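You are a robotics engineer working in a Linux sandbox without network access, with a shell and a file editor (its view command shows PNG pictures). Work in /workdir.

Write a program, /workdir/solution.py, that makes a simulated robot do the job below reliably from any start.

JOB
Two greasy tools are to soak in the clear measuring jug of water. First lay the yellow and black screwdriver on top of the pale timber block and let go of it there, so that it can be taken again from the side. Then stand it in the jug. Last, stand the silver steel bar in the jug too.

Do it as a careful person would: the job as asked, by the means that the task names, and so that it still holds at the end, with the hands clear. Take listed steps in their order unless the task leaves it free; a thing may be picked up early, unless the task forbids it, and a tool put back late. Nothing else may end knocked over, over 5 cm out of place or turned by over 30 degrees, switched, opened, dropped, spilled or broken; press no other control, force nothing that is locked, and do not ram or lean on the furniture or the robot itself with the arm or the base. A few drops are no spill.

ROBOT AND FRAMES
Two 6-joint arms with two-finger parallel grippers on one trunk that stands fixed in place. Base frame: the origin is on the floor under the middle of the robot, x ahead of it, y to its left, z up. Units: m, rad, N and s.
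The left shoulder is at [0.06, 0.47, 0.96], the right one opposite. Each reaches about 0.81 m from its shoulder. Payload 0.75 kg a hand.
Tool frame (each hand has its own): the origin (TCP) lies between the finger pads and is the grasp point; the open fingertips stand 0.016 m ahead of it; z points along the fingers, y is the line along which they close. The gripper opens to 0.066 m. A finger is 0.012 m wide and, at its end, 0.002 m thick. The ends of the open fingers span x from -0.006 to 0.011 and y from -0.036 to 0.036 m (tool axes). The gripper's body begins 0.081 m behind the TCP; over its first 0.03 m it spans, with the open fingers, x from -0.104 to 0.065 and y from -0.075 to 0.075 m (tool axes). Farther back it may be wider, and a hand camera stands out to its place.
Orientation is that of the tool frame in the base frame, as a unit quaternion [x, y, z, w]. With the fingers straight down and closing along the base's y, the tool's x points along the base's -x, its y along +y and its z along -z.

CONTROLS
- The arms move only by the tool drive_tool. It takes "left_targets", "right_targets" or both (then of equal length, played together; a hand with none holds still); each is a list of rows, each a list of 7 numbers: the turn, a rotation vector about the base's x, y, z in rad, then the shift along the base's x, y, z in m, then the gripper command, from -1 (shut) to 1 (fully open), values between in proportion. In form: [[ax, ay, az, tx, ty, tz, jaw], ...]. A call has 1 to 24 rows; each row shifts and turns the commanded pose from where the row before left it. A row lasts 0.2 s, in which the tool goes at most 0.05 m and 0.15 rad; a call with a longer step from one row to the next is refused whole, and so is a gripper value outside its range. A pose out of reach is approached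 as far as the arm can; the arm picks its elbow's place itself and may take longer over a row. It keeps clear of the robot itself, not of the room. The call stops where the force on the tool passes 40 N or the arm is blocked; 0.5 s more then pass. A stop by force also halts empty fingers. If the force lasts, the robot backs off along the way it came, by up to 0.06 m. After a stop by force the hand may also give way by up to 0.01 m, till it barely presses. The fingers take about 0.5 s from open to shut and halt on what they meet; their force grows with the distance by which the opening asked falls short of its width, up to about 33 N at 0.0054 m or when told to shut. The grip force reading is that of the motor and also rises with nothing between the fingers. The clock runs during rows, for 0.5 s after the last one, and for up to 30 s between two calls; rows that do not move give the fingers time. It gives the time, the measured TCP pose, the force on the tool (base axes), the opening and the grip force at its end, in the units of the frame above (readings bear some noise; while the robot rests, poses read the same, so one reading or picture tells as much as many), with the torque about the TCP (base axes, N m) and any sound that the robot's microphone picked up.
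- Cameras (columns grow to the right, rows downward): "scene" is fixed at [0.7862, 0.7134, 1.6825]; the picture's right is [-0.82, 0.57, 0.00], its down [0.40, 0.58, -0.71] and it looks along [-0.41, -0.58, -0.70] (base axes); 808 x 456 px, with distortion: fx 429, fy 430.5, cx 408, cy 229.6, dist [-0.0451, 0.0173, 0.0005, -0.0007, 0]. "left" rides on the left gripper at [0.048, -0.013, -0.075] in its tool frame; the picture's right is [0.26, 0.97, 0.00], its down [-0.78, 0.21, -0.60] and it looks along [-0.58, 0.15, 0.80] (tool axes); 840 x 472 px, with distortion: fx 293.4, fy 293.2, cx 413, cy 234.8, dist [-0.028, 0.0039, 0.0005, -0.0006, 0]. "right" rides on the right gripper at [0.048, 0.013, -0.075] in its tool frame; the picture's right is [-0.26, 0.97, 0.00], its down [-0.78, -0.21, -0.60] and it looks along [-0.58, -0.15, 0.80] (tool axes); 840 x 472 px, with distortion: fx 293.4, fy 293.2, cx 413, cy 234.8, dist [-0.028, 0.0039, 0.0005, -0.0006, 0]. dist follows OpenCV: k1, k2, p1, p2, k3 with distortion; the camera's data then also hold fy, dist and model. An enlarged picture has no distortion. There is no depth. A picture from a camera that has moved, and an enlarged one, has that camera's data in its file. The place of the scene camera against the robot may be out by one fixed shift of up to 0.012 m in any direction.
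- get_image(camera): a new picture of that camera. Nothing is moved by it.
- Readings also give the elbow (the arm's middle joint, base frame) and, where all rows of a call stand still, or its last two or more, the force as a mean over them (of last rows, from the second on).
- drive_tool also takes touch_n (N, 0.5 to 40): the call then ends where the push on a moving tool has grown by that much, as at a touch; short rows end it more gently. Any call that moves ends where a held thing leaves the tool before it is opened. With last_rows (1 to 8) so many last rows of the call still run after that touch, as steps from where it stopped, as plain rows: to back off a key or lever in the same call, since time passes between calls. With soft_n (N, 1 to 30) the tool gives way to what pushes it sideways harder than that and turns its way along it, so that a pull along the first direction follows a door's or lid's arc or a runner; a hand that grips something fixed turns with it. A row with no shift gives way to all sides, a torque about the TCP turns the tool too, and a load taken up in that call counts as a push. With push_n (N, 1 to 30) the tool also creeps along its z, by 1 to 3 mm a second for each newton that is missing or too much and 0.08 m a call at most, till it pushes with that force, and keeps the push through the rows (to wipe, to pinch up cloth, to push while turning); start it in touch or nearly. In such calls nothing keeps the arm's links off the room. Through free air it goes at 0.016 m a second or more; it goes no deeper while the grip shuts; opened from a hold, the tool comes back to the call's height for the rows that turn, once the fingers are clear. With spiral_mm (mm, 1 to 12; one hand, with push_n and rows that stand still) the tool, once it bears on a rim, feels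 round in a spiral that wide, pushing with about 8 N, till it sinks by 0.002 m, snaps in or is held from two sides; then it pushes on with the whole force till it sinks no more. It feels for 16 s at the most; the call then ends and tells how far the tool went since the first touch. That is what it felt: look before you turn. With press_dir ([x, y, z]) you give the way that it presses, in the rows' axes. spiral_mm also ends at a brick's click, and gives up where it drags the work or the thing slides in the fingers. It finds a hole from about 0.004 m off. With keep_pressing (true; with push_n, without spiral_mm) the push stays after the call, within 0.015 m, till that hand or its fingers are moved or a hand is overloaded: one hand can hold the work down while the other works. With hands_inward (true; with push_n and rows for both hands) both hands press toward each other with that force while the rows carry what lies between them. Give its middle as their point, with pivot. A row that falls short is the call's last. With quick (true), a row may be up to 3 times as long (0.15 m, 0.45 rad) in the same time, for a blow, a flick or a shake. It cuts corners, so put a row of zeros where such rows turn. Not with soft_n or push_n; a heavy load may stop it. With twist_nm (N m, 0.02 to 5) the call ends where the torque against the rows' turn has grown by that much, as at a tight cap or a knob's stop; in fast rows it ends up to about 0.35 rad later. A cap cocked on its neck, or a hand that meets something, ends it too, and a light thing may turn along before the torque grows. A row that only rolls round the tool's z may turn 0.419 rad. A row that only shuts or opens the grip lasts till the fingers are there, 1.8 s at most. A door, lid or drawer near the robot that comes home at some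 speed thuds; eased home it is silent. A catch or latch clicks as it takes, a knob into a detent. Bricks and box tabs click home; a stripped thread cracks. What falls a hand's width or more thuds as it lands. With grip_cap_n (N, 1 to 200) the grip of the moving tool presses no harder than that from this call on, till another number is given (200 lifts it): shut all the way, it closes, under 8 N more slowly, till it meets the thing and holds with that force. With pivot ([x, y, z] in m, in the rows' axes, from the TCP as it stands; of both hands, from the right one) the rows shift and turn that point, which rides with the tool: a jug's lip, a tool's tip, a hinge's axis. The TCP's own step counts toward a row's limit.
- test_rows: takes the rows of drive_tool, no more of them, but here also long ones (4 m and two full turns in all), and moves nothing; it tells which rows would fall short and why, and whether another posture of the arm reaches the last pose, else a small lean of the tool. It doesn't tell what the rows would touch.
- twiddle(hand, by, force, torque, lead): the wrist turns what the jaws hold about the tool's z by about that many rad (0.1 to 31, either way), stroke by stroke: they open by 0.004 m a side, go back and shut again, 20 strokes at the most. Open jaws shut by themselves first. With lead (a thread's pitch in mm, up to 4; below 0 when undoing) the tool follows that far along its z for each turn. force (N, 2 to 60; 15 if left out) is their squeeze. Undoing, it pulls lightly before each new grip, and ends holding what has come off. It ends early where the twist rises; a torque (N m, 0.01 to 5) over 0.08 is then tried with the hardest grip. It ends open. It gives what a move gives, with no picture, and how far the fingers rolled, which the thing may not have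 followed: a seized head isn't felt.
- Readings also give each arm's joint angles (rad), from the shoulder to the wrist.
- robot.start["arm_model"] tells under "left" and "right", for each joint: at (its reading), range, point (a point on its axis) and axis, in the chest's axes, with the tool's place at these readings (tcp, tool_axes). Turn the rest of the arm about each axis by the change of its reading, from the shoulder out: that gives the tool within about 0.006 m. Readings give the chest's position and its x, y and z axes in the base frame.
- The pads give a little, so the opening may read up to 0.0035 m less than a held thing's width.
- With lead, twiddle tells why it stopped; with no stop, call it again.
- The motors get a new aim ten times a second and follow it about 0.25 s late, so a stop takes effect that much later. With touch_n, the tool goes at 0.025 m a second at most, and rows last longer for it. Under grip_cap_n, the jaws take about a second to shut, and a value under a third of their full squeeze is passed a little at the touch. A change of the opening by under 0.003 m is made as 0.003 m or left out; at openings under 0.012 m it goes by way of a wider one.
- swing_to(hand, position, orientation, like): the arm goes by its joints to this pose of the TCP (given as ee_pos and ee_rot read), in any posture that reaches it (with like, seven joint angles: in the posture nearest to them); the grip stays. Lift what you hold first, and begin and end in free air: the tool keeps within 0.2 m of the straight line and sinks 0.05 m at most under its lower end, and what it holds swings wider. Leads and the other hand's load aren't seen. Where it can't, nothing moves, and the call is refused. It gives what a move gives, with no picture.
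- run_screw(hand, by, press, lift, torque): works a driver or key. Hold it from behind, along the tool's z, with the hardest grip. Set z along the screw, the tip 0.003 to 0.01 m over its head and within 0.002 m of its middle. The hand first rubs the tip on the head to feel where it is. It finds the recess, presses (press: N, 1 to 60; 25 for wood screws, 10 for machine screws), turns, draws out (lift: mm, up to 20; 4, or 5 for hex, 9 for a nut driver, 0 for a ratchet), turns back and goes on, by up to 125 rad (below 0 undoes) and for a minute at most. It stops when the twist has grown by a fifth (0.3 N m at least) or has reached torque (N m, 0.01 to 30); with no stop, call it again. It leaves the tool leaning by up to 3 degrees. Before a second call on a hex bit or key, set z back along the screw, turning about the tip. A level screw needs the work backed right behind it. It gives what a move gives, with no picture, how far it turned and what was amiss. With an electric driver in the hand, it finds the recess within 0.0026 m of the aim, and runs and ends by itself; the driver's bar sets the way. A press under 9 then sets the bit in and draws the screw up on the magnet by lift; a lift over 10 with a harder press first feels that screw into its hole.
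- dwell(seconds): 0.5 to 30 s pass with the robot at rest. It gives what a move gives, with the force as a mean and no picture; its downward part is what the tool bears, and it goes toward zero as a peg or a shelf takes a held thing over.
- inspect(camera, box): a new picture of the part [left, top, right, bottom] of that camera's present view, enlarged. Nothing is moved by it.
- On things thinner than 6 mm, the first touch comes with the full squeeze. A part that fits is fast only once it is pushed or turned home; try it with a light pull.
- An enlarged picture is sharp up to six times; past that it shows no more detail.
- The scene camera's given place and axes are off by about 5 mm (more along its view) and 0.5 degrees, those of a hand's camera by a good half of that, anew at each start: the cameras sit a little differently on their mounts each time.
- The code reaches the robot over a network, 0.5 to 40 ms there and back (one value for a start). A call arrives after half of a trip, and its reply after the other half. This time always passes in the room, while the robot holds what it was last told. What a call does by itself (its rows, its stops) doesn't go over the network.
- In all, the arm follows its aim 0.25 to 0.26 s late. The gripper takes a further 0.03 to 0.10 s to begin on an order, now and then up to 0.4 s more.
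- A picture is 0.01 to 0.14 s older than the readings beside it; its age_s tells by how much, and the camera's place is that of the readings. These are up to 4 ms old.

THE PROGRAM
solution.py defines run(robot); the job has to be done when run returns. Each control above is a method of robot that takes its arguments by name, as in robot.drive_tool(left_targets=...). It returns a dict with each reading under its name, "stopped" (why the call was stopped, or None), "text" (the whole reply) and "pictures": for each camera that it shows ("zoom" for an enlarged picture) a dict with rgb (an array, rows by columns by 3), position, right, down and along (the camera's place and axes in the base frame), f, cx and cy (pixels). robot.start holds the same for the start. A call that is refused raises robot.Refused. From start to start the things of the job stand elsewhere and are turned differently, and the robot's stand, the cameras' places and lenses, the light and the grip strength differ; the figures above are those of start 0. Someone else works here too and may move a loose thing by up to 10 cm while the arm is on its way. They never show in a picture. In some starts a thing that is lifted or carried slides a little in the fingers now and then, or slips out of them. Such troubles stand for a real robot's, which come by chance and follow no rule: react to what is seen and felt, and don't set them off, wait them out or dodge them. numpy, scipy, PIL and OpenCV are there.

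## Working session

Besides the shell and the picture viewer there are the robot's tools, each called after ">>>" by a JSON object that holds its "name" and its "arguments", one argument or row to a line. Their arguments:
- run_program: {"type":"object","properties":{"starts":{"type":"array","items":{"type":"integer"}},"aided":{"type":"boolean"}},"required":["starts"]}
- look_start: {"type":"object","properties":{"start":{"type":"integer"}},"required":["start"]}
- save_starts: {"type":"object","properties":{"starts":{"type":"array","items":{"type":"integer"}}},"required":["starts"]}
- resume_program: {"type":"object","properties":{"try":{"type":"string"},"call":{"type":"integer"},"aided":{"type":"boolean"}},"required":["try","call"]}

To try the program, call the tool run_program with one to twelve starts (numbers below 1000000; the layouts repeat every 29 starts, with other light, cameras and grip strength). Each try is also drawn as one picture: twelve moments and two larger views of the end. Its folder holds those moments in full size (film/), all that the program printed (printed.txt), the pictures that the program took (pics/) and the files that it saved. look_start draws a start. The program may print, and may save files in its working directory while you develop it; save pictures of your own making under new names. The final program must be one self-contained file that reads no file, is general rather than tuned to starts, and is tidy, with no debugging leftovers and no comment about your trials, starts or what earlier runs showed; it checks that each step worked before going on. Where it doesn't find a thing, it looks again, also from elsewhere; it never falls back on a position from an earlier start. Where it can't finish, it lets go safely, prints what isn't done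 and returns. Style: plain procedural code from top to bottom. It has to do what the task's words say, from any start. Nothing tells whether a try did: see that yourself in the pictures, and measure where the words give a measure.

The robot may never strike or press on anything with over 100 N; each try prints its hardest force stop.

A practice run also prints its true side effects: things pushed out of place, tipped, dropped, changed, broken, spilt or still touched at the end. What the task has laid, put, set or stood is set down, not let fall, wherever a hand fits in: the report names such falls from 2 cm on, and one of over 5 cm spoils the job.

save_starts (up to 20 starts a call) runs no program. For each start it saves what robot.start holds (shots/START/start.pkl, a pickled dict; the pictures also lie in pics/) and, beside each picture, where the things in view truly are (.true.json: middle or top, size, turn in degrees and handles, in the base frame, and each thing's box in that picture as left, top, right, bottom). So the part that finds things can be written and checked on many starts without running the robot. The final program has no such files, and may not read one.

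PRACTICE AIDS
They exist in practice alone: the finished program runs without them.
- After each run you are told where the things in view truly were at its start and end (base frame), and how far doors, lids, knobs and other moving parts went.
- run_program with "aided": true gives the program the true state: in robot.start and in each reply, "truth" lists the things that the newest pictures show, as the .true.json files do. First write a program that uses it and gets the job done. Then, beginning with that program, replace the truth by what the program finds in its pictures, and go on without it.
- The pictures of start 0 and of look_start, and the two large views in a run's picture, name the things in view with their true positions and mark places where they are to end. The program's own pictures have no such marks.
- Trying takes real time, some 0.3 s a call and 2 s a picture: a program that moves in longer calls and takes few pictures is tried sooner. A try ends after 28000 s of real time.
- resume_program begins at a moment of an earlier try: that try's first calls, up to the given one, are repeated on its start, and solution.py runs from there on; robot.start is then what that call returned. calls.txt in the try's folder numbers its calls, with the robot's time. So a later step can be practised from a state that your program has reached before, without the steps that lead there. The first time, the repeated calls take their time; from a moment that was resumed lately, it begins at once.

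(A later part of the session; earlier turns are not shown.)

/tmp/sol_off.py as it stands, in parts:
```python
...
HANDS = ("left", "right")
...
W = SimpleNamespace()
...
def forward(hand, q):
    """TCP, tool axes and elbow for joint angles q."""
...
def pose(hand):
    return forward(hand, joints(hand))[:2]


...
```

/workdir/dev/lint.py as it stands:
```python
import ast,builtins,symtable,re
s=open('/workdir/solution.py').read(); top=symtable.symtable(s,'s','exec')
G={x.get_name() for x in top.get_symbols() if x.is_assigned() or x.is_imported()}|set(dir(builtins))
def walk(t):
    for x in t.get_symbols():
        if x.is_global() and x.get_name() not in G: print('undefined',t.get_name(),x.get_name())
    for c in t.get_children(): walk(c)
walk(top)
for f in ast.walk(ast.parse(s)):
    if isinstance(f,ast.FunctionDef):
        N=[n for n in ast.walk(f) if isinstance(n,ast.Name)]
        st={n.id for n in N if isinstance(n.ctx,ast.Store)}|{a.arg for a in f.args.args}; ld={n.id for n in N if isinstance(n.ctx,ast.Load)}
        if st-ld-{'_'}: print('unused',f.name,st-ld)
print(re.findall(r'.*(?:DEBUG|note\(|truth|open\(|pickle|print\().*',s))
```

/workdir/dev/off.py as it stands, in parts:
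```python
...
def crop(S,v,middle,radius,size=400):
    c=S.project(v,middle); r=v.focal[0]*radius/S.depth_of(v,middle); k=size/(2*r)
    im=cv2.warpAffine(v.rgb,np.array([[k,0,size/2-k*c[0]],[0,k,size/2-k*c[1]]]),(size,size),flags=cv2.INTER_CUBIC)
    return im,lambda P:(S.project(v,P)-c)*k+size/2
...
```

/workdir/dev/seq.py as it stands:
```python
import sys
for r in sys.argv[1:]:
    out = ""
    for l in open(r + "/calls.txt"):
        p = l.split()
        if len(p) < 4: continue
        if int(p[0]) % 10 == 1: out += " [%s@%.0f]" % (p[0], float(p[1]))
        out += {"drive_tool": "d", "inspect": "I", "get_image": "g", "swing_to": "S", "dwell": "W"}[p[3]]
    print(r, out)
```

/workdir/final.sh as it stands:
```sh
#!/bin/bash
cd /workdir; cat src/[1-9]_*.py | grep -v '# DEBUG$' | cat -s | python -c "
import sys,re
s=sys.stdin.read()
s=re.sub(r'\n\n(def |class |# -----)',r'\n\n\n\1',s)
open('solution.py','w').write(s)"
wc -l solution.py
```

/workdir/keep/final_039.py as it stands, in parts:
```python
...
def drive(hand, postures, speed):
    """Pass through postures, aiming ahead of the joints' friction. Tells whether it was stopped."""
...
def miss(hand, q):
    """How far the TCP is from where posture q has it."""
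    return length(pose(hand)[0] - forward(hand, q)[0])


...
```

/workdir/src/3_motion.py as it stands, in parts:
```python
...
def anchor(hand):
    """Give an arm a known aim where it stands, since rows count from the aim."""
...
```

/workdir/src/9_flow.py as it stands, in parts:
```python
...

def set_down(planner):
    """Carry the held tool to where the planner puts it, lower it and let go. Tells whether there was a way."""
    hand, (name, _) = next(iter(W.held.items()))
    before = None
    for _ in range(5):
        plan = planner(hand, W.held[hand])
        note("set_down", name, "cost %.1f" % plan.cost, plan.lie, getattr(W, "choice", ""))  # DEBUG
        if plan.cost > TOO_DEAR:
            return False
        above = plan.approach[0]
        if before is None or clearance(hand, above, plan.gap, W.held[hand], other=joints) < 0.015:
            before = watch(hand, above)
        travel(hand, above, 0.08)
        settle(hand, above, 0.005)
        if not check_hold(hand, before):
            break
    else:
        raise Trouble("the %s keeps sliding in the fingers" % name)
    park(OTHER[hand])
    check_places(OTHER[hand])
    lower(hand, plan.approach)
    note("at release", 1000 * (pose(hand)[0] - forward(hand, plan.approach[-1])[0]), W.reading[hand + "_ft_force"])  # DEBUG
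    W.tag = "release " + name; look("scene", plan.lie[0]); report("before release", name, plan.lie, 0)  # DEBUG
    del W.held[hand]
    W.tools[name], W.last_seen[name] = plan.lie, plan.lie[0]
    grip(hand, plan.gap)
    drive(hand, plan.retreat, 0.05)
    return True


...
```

```bash
cd /workdir && cat dev/blocks.py; python dev/blocks.py runs/04[01]_* 2>&1 | head -20; python dev/seq.py runs/041_start2026 runs/040_start2014; sed -n 134,145p runs/040_start2018/calls.txt; sed -n 114,124p runs/041_start2025/calls.txt
```

```text
import sys, glob, os, re
from PIL import Image, ImageDraw
runs = sys.argv[1:]
cols = 6; w, h = 260, 220
S = Image.new("RGB", (cols * w, ((len(runs) - 1) // cols + 1) * h))
for k, r in enumerate(runs):
    calls = "".join({"drive_tool": "d", "inspect": "I", "get_image": "g", "swing_to": "s", "dwell": "W"}[l.split()[3]] for l in open(r + "/calls.txt") if len(l.split()) >= 4)
    zooms = sorted(glob.glob(r + "/pics/*_zoom.png"))
    m = re.search("II[ds]{3,}g?I", calls)
    n = calls[:m.end()].count("I")
    print(r, len(zooms), calls.count("I"), "troubles", calls.count("W"), "set downs", len(re.findall("II[ds]{3,}", calls)))
    im = Image.open(zooms[n - 1]).convert("RGB")
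    s = min(im.size); sw = s * w // h; im = im.crop(((im.width - sw) // 2, (im.height - s) // 2, (im.width + sw) // 2, (im.height + s) // 2)).resize((w, h))
    ImageDraw.Draw(im).text((3, 3), r[-9:], fill="red")
    S.paste(im, (k % cols * w, k // cols * h))
if os.path.exists("pics/a.png"): os.remove("pics/a.png")
S.save("pics/a.png")
runs/040_start2013 36 36 troubles 0 set downs 4
runs/040_start2014 33 33 troubles 1 set downs 3
Traceback (most recent call last):
  File "/workdir/dev/blocks.py", line 10, in <module>
    n = calls[:m.end()].count("I")
               ^^^^^
AttributeError: 'NoneType' object has no attribute 'end'
runs/041_start2026  [1@1]SdSdgIddgd [11@21]gdgdgddgdg [21@45]dgdgddggId [31@65]gdIdgdddgd [41@87]ddgdddSSWd [51@102]ddIddgddgd [61@117]gdddddgIgd [71@134]gIddgIgdII [81@154]ddddIdgddd [91@180]gdgddddSSd [101@193]dWdddddIdd [111@216]gddgdgdddd [121@234]gIgdgIddgI [131@249]gdIIdddddd [141@280]gdddgdIIdg [151@306]ddgdgddddg [161@319]IgdgIddgIg [171@341]dIIdddddId [181@363]dgddddgdgd [191@386]ddddgIgdgI [201@403]dSSWdddddI [211@424]ddgddgdgdd [221@445]ddgIgdgIdd [231@463]gIgdIIdddd [241@490]dgdddgdI
runs/040_start2014  [1@1]SdSdgIddgd [11@19]gdgddgddgd [21@42]gdgdgddgdg [31@63]gIddgdIddg [41@92]ddddgdgddd [51@112]ddgIgdgIdd [61@128]gIgdIIdddd [71@146]Idgddgdgdd [81@165]dddgIgdgId [91@182]dgIgdIIddd [101@205]ddgdddgdII [111@230]dgddgdddgd [121@248]dddgIgdgId [131@266]SSWddddIII [141@281]IIIIIIddgd [151@290]gddgdgdddd [161@314]gIgdgIdddg [171@338]IgdIIddddd [181@366]gdddgdI
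134 281.6 s drive_tool
135 281.6 s inspect
136 281.7 s inspect
137 286.7 s drive_tool
138 287.9 s drive_tool
139 289.0 s drive_tool
140 289.7 s swing_to
141 290.4 s swing_to
142 296.0 s drive_tool
143 296.8 s drive_tool
144 301.5 s drive_tool
145 301.5 s get_image
114 253.8 s get_image
115 255.4 s drive_tool
116 255.5 s get_image
117 257.1 s drive_tool
118 257.9 s drive_tool
119 258.6 s swing_to
120 259.4 s swing_to
121 260.5 s drive_tool
122 263.1 s drive_tool
123 268.1 s drive_tool
124 268.1 s get_image
```

```bash
cd /workdir && python dev/seq.py runs/040_start2015 && cat > dev/blocks.py <<'E'
import sys, glob, os, re
from PIL import Image, ImageDraw
runs = sys.argv[1:]
cols = 6; w, h = 260, 220
S = Image.new("RGB", (cols * w, ((len(runs) - 1) // cols + 1) * h))
for k, r in enumerate(runs):
    calls = "".join({"drive_tool": "d", "inspect": "I", "get_image": "g", "swing_to": "s", "dwell": "W"}[l.split()[3]] for l in open(r + "/calls.txt") if len(l.split()) >= 4)
    pics = sorted(glob.glob(r + "/pics/*.png"))[3:]
    m = re.search("gd[Ig][Ig][ds]{3,}[gI]", calls[45:])
    n = len(re.findall("[Ig]", calls[:45 + m.end()]))
    im = Image.open(pics[n - 1]).convert("RGB")
    s = min(im.size); sw = s * w // h; im = im.crop(((im.width - sw) // 2, (im.height - s) // 2, (im.width + sw) // 2, (im.height + s) // 2)).resize((w, h))
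    ImageDraw.Draw(im).text((3, 3), r[-9:], fill="red")
    S.paste(im, (k % cols * w, k // cols * h))
if os.path.exists("pics/a.png"): os.remove("pics/a.png")
S.save("pics/a.png")
E
python dev/blocks.py runs/04[01]_* && cp pics/a.png pics/blocks040.png
cat > solution.py <<'E'
def run(robot):
    s = robot.start
    print({k: s[k] for k in s if k.startswith("right")}, s["stopped"])
    robot.get_image(camera="right")
    robot.get_image(camera="scene")
E
```

```text
runs/040_start2015  [1@1]SdSdgIddgd [11@20]gdgdgddgdg [21@44]dgdgddggId [31@63]gdIddgdddg [41@86]dgddddddgI [51@103]gddgIddgIg [61@129]ddIIdgdddd [71@151]dIdgddddgd [81@180]gddddddgIg [91@199]dgIdddgIgd [101@219]dIIdgddddd [111@247]dgdddgdIId [121@267]gddgdgIWdd [131@282]Iddgddgdgd [141@297]dddgIgdgId [151@319]dgIgdIIdgd [161@339]dddddIddgd [171@364]dgdgddddgI [181@376]gdgIdddgIg [191@406]ddIIdgdddd [201@432]dddgdddgdITraceback (most recent call last):
  File "/workdir/dev/blocks.py", line 10, in <module>
    n = len(re.findall("[Ig]", calls[:45 + m.end()]))
                                           ^^^^^
AttributeError: 'NoneType' object has no attribute 'end'
```

>>> {"name": "resume_program", "arguments": {
  "try": "040_start2018",
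  "call": 139
}}

```text
start 2018: the program ran to its end; ended at 289 s after 2 calls; force stops 1, the hardest at 40 N; side effects: extension bar is still touched; picture: runs/042_start2018/film.png
truly, at the start (base frame, m): cross screwdriver middle [0.433, 0.217, 0.875], turned -43.0 degrees; small pale timber block middle [0.356, -0.028, 0.92], turned -73.0 degrees; measuring jug middle [0.656, -0.118, 0.932], turned 52.0 degrees; extension bar middle [0.392, -0.293, 0.869], turned 12.0 degrees; conveyor start button middle [0.582, 0.27, 0.929], slid to -0.0 (shut 0.0, open 0.004)
truly, at the end (base frame, m): cross screwdriver middle [0.643, -0.133, 0.953], turned 34.0 degrees; small pale timber block middle [0.356, -0.028, 0.92], turned -73.0 degrees; measuring jug middle [0.656, -0.118, 0.932], turned 52.0 degrees; extension bar middle [0.666, -0.115, 0.937], turned -52.0 degrees; conveyor emergency stop middle [0.68, 0.092, 0.951], slid to 0.0 (shut 0.0, open 0.008); line main switch middle [0.588, 0.092, 0.932], turned to 90.0 degrees (shut 0.0, open 90.0); sponge middle [0.87, -0.13, 0.876]; rubber stamp middle [0.85, 0.01, 0.899], turned -80.0 degrees; counter zero button middle [0.582, 0.144, 0.929], slid to -0.0 (shut 0.0, open 0.004); speed dial middle [0.667, 0.16, 0.933], turned to 50.0 degrees (shut 0.0, open 100.0); jog button middle [0.582, 0.186, 0.929], slid to -0.0 (shut 0.0, open 0.004); batch card middle [0.82, 0.145, 0.86], turned -86.0 degrees; conveyor stop button middle [0.582, 0.228, 0.929], slid to -0.0 (shut 0.0, open 0.004); ink pad middle [0.99, -0.03, 0.868], turned -90.0 degrees; spray bottle middle [0.98, -0.27, 0.995], turned 110.0 degrees; conveyor start button middle [0.582, 0.27, 0.929], slid to -0.0 (shut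 0.0, open 0.004)
truly, parts that move: conveyor start button slides from 0 (shut) to 4 (open) mm: -0 at the start, -0 to -0 on the way, -0 at the end; conveyor stop button slides from 0 (shut) to 4 (open) mm: -0 at the start, -0 to -0 on the way, -0 at the end; jog button slides from 0 (shut) to 4 (open) mm: -0 at the start, -0 to -0 on the way, -0 at the end; counter zero button slides from 0 (shut) to 4 (open) mm: -0 at the start, -0 to -0 on the way, -0 at the end; line main switch turns from 0 (shut) to 90 (open) degrees: 90 at the start, 90 to 90 on the way, 90 at the end; speed dial turns from 0 (shut) to 100 (open) degrees: 50 at the start, 50 to 50 on the way, 50 at the end; conveyor emergency stop slides from 0 (shut) to 8 (open) mm: 0 at the start, 0 to 0 on the way, 0 at the end; loading table right drawer slides from 0 (shut) to 340 (open) mm: 0 at the start, 0 to 0 on the way, 0 at the end
{'right_ee_pos': [0.6501, -0.1053, 1.0053], 'right_ee_rot': [0.817, 0.446, 0.366, 0.0], 'right_ft_force': [15.8, 9.9, 7.5], 'right_moment': [-0.24, 0.38, -0.02], 'right_opening': 0.0311, 'right_gripper_force': 0.3, 'right_joint angles': [0.567, 0.817, 0.0, 0.656, -0.056, 0.922, 2.723], 'right_elbow': [0.2791, -0.3311, 1.1219], "right joints allow a turn about the tool's z of": [0.349, -5.76]} stopped in row 3 (right hand): the force on the tool passed its limit at 40 N (the readings are from after the stop); the commanded pose is now the measured one
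```

>>> {"name": "resume_program", "arguments": {
  "try": "041_start2025",
  "call": 118
}}

```text
start 2025: the program ran to its end; ended at 258 s after 2 calls; force stops 1, the hardest at 40 N; side effects: none; picture: runs/043_start2025/film.png
truly, at the start (base frame, m): cross screwdriver middle [0.381, 0.33, 0.875], turned -5.0 degrees; small pale timber block middle [0.343, 0.135, 0.92], turned 101.0 degrees; measuring jug middle [0.589, -0.036, 0.932], turned -156.0 degrees; extension bar middle [0.465, -0.256, 0.869], turned 4.0 degrees; line main switch middle [0.538, 0.142, 0.932], turned to 90.0 degrees (shut 0.0, open 90.0); counter zero button middle [0.532, 0.194, 0.929], slid to -0.0 (shut 0.0, open 0.004); jog button middle [0.532, 0.236, 0.929], slid to -0.0 (shut 0.0, open 0.004); conveyor stop button middle [0.532, 0.278, 0.929], slid to -0.0 (shut 0.0, open 0.004); conveyor start button middle [0.532, 0.32, 0.929], slid to -0.0 (shut 0.0, open 0.004); conveyor emergency stop middle [0.63, 0.142, 0.951], slid to 0.0 (shut 0.0, open 0.008)
truly, at the end (base frame, m): cross screwdriver middle [0.6, -0.035, 0.953], turned 38.0 degrees; small pale timber block middle [0.343, 0.135, 0.92], turned 101.0 degrees; measuring jug middle [0.589, -0.036, 0.932], turned -156.0 degrees; extension bar middle [0.466, -0.254, 0.869], turned 6.0 degrees; loading table right drawer middle [0.367, 0.025, 0.742], slid to 0.0 (shut 0.0, open 0.34); conveyor start button middle [0.532, 0.32, 0.929], slid to -0.0 (shut 0.0, open 0.004); conveyor stop button middle [0.532, 0.278, 0.929], slid to -0.0 (shut 0.0, open 0.004); line main switch middle [0.538, 0.142, 0.932], turned to 90.0 degrees (shut 0.0, open 90.0)
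truly, parts that move: line main switch turns from 0 (shut) to 90 (open) degrees: 90 at the start, 90 to 90 on the way, 90 at the end; counter zero button slides from 0 (shut) to 4 (open) mm: -0 at the start, -0 to -0 on the way, -0 at the end; jog button slides from 0 (shut) to 4 (open) mm: -0 at the start, -0 to -0 on the way, -0 at the end; conveyor stop button slides from 0 (shut) to 4 (open) mm: -0 at the start, -0 to -0 on the way, -0 at the end; conveyor start button slides from 0 (shut) to 4 (open) mm: -0 at the start, -0 to -0 on the way, -0 at the end; conveyor emergency stop slides from 0 (shut) to 8 (open) mm: 0 at the start, 0 to 0 on the way, 0 at the end; speed dial turns from 0 (shut) to 100 (open) degrees: 50 at the start, 50 to 50 on the way, 50 at the end; loading table right drawer slides from 0 (shut) to 340 (open) mm: 0 at the start, 0 to 0 on the way, 0 at the end
{'right_ee_pos': [0.3968, -0.2833, 0.8732], 'right_ee_rot': [0.016, 0.947, 0.017, 0.32], 'right_ft_force': [5.8, 6.3, -1.2], 'right_mean force': [-17.02, -11.53, 7.37], 'right_moment': [-0.09, 0.0, -0.14], 'right_opening': 0.0199, 'right_gripper_force': 0.0, 'right_joint angles': [0.702, 0.073, 0.0, 2.335, -1.131, 0.428, 1.719], 'right_elbow': [0.1222, -0.417, 1.255], "right joints allow a turn about the tool's z of": [1.222, -4.712]} stopped in row 1 (right hand): the force on the tool passed its limit at 40 N (the readings are from after the stop); the commanded pose is now the measured one
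```

```bash
cd /workdir && cp keep/final_039.py solution.py && md5sum solution.py; ls runs/042*/pics runs/043*/pics
```

```text
d285884599decdb245027a024d71839d  solution.py
runs/042_start2018/pics:
172_right.json
172_right.png
173_scene.json
173_scene.png

runs/043_start2025/pics:
146_right.json
146_right.png
147_scene.json
147_scene.png
```

View /workdir/pics/blocks040.png

```text
The path /workdir/pics/blocks040.png does not exist. Please provide a valid path.
```

```bash
cd /workdir && python - <<'E'
p='src/9_flow.py'; s=open(p).read()
s=s.replace('''def set_down(planner):''','''def withdraw(hand, postures):
    """Draw the open hand back through the postures; after a stop, go on from where it is."""
    for _ in range(3):
        if not drive(hand, postures, 0.05):
            return
        postures = postures[min(np.argmin(miss(hand, postures)) + 1, len(postures) - 1):]


def set_down(planner):''')
s=s.replace("    drive(hand, plan.retreat, 0.05)\n","    withdraw(hand, plan.retreat)\n")
open(p,'w').write(s)
p='dev/blocks.py'; s=open(p).read()
s=s.replace('"gd[Ig][Ig][ds]{3,}[gI]"','"dII(d+[gI]d)*?[ds]{3,}g?I"')
open(p,'w').write(s)
E
./final.sh && python dev/lint.py && diff solution.py keep/final_039.py; python dev/blocks.py runs/04[01]_* && cp pics/a.png pics/blocks040.png
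```

```text
1807 solution.py
['                print("Trying again: %s." % trouble)', '            print("Not done: %s (%s)." % (", ".join(left[0] for left in steps[k:]), trouble))', '        print("Not done: clearing the hands (%s)." % trouble)']
1645,1652d1644
< def withdraw(hand, postures):
<     """Draw the open hand back through the postures; after a stop, go on from where it is."""
<     for _ in range(3):
<         if not drive(hand, postures, 0.05):
<             return
<         postures = postures[min(np.argmin(miss(hand, postures)) + 1, len(postures) - 1):]
< 
< 
1676c1668
<     withdraw(hand, plan.retreat)
---
>     drive(hand, plan.retreat, 0.05)
```

View /workdir/pics/blocks040.png

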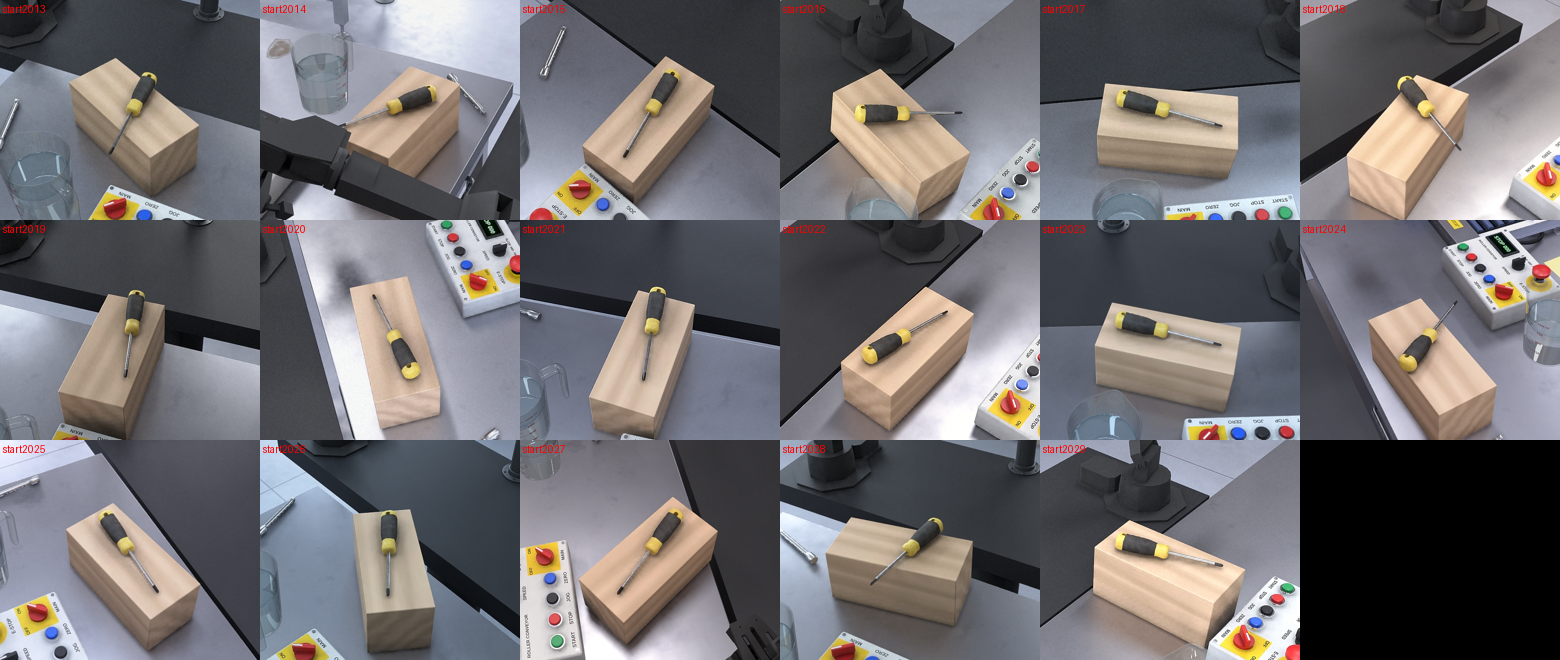

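>>> {"name": "run_program", "arguments": {
  "starts": [2018,1003]
}}

```text
start 2018: the program ran to its end; ended at 324 s after 149 calls; force stops 0; side effects: none; picture: runs/044_start2018/film.png
truly, at the start (base frame, m): cross screwdriver middle [0.433, 0.217, 0.875], turned -43.0 degrees; small pale timber block middle [0.356, -0.028, 0.92], turned -73.0 degrees; measuring jug middle [0.656, -0.118, 0.932], turned 52.0 degrees; extension bar middle [0.392, -0.293, 0.869], turned 12.0 degrees; conveyor start button middle [0.582, 0.27, 0.929], slid to -0.0 (shut 0.0, open 0.004)
truly, at the end (base frame, m): cross screwdriver middle [0.635, -0.142, 0.953], turned 121.0 degrees; small pale timber block middle [0.356, -0.028, 0.92], turned -73.0 degrees; measuring jug middle [0.656, -0.118, 0.932], turned 52.0 degrees; extension bar middle [0.65, -0.131, 0.926], turned 117.0 degrees
truly, parts that move: conveyor start button slides from 0 (shut) to 4 (open) mm: -0 at the start, -0 to -0 on the way, -0 at the end; conveyor stop button slides from 0 (shut) to 4 (open) mm: -0 at the start, -0 to -0 on the way, -0 at the end; jog button slides from 0 (shut) to 4 (open) mm: -0 at the start, -0 to -0 on the way, -0 at the end; counter zero button slides from 0 (shut) to 4 (open) mm: -0 at the start, -0 to -0 on the way, -0 at the end; line main switch turns from 0 (shut) to 90 (open) degrees: 90 at the start, 90 to 90 on the way, 90 at the end; speed dial turns from 0 (shut) to 100 (open) degrees: 50 at the start, 50 to 50 on the way, 50 at the end; conveyor emergency stop slides from 0 (shut) to 8 (open) mm: 0 at the start, 0 to 0 on the way, 0 at the end; loading table right drawer slides from 0 (shut) to 340 (open) mm: 0 at the start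, 0 to 0 on the way, 0 at the end

start 1003: the program ran to its end; ended at 311 s after 145 calls; force stops 0; side effects: none; picture: runs/044_start1003/film.png
truly, at the start (base frame, m): cross screwdriver middle [0.433, 0.217, 0.875], turned -43.0 degrees; small pale timber block middle [0.356, -0.028, 0.92], turned -73.0 degrees; measuring jug middle [0.656, -0.117, 0.932], turned 52.0 degrees; extension bar middle [0.392, -0.293, 0.869], turned 12.0 degrees; conveyor start button middle [0.582, 0.27, 0.929], slid to -0.0 (shut 0.0, open 0.004)
truly, at the end (base frame, m): cross screwdriver middle [0.646, -0.162, 0.961], turned 66.0 degrees; small pale timber block middle [0.356, -0.028, 0.92], turned -73.0 degrees; measuring jug middle [0.656, -0.117, 0.932], turned 52.0 degrees; extension bar middle [0.669, -0.115, 0.938], turned -165.0 degrees
truly, parts that move: conveyor start button slides from 0 (shut) to 4 (open) mm: -0 at the start, -0 to -0 on the way, -0 at the end; conveyor stop button slides from 0 (shut) to 4 (open) mm: -0 at the start, -0 to -0 on the way, -0 at the end; jog button slides from 0 (shut) to 4 (open) mm: -0 at the start, -0 to -0 on the way, -0 at the end; counter zero button slides from 0 (shut) to 4 (open) mm: -0 at the start, -0 to -0 on the way, -0 at the end; line main switch turns from 0 (shut) to 90 (open) degrees: 90 at the start, 90 to 90 on the way, 90 at the end; speed dial turns from 0 (shut) to 100 (open) degrees: 50 at the start, 50 to 50 on the way, 50 at the end; conveyor emergency stop slides from 0 (shut) to 8 (open) mm: 0 at the start, 0 to 0 on the way, 0 at the end; loading table right drawer slides from 0 (shut) to 340 (open) mm: 0 at the start, 0 to 0 on the way, 0 at the end
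```

```bash
cd /workdir && cp solution.py keep/final_046.py && rm -rf keep/src_046 && cp -r src keep/src_046 && cat >> solution.py <<'E'


_send, _withdraw, _cuts = send, withdraw, []
def send(hand, rows):
    if _cuts:
        _send(hand, rows[:_cuts.pop(0)])
        for each in HANDS:
            anchor(each)
        print("  cut at", pose(hand)[0].round(3), np.round(W.reading[hand + "_joint angles"], 2))
        return True
    return _send(hand, rows)
def withdraw(hand, postures):
    _cuts[:] = [2, 4]
    print(hand, "from", pose(hand)[0].round(3), "to", forward(hand, postures[-1])[0].round(3))
    _withdraw(hand, postures)
    print("  ended %.1f mm off" % (1000 * miss(hand, postures[-1])))
E
```

```text
(no output)
```

>>> {"name": "run_program", "arguments": {
  "starts": [2018]
}}

```text
start 2018: the program ran to its end; ended at 329 s after 168 calls; force stops 3, the hardest at 40 N; side effects: none; picture: runs/045_start2018/film.png
truly, at the start (base frame, m): cross screwdriver middle [0.433, 0.217, 0.875], turned -43.0 degrees; small pale timber block middle [0.356, -0.028, 0.92], turned -73.0 degrees; measuring jug middle [0.656, -0.118, 0.932], turned 52.0 degrees; extension bar middle [0.392, -0.293, 0.869], turned 12.0 degrees; conveyor start button middle [0.582, 0.27, 0.929], slid to -0.0 (shut 0.0, open 0.004)
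truly, at the end (base frame, m): cross screwdriver middle [0.644, -0.137, 0.951], turned 47.0 degrees; small pale timber block middle [0.356, -0.028, 0.92], turned -73.0 degrees; measuring jug middle [0.656, -0.118, 0.932], turned 52.0 degrees; extension bar middle [0.654, -0.111, 0.93], turned -38.0 degrees
truly, parts that move: conveyor start button slides from 0 (shut) to 4 (open) mm: -0 at the start, -0 to -0 on the way, -0 at the end; conveyor stop button slides from 0 (shut) to 4 (open) mm: -0 at the start, -0 to -0 on the way, -0 at the end; jog button slides from 0 (shut) to 4 (open) mm: -0 at the start, -0 to -0 on the way, -0 at the end; counter zero button slides from 0 (shut) to 4 (open) mm: -0 at the start, -0 to -0 on the way, -0 at the end; line main switch turns from 0 (shut) to 90 (open) degrees: 90 at the start, 90 to 90 on the way, 90 at the end; speed dial turns from 0 (shut) to 100 (open) degrees: 50 at the start, 50 to 50 on the way, 50 at the end; conveyor emergency stop slides from 0 (shut) to 8 (open) mm: 0 at the start, 0 to 0 on the way, 0 at the end; loading table right drawer slides from 0 (shut) to 340 (open) mm: 0 at the start, 0 to 0 on the way, 0 at the end
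left from [0.333 0.016 1.003] to [0.333 0.018 1.068]
  cut at [0.332 0.016 1.015] [0.96 0.5  0.   1.02 0.19 1.46 0.78]
  cut at [0.333 0.019 1.045] [0.96 0.52 0.   0.88 0.19 1.58 0.8 ]
  ended 1.5 mm off
right from [ 0.659 -0.155  1.042] to [ 0.623 -0.208  1.102]
  cut at [ 0.662 -0.16   1.042] [ 0.44  0.61  0.    1.01  0.25  0.61 -0.27]
  cut at [ 0.664 -0.177  1.051] [ 0.41  0.59  0.    1.03  0.29  0.62 -0.32]
  ended 2.1 mm off
right from [ 0.66  -0.107  1.009] to [ 0.615 -0.138  1.078]
  cut at [ 0.66  -0.108  1.008] [0.55 0.84 0.   0.64 0.02 0.88 2.75]
  cut at [ 0.657 -0.11   1.015] [0.55 0.81 0.   0.67 0.02 0.87 2.75]
  ended 2.2 mm off
```

```bash
cd /workdir && cp keep/final_046.py solution.py && md5sum solution.py
```

```text
478b915dea9aadacb3f27005be1d052b  solution.py
```

```bash
cd /workdir && python dev/seq.py runs/045_start2018; sed -n 140,162p runs/045_start2018/calls.txt | tr '\n' ';'
```

```text
runs/045_start2018  [1@1]SdSdgIddgd [11@20]gdgddgddgd [21@43]gdgdgddggI [31@66]dgdIddgddg [41@85]dgddddgIgd [51@100]gIddgIgdII [61@119]dddSSdSSdd [71@131]Idgddddgdg [81@160]dddddgIgdg [91@175]IddgIgdIId [101@196]ddSSdSSddd [111@213]gdddgdIIdg [121@244]ddgdgddSSd [131@257]ddgIgdgIdd [141@278]gIgdIIdddS [151@296]SSSdSSSSdd [161@314]dgdddgdI
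140 277.6 s drive_tool;141 277.6 s get_image;142 277.7 s inspect;143 277.9 s get_image;144 286.5 s drive_tool;145 286.6 s inspect;146 286.7 s inspect;147 291.8 s drive_tool;148 292.9 s drive_tool;149 294.1 s drive_tool;150 294.9 s swing_to;151 295.6 s swing_to;152 296.3 s swing_to;153 297.0 s swing_to;154 298.1 s drive_tool;155 298.8 s swing_to;156 299.6 s swing_to;157 300.3 s swing_to;158 301.0 s swing_to;159 304.0 s drive_tool;160 309.3 s drive_tool;161 314.0 s drive_tool;162 314.0 s get_image;
```

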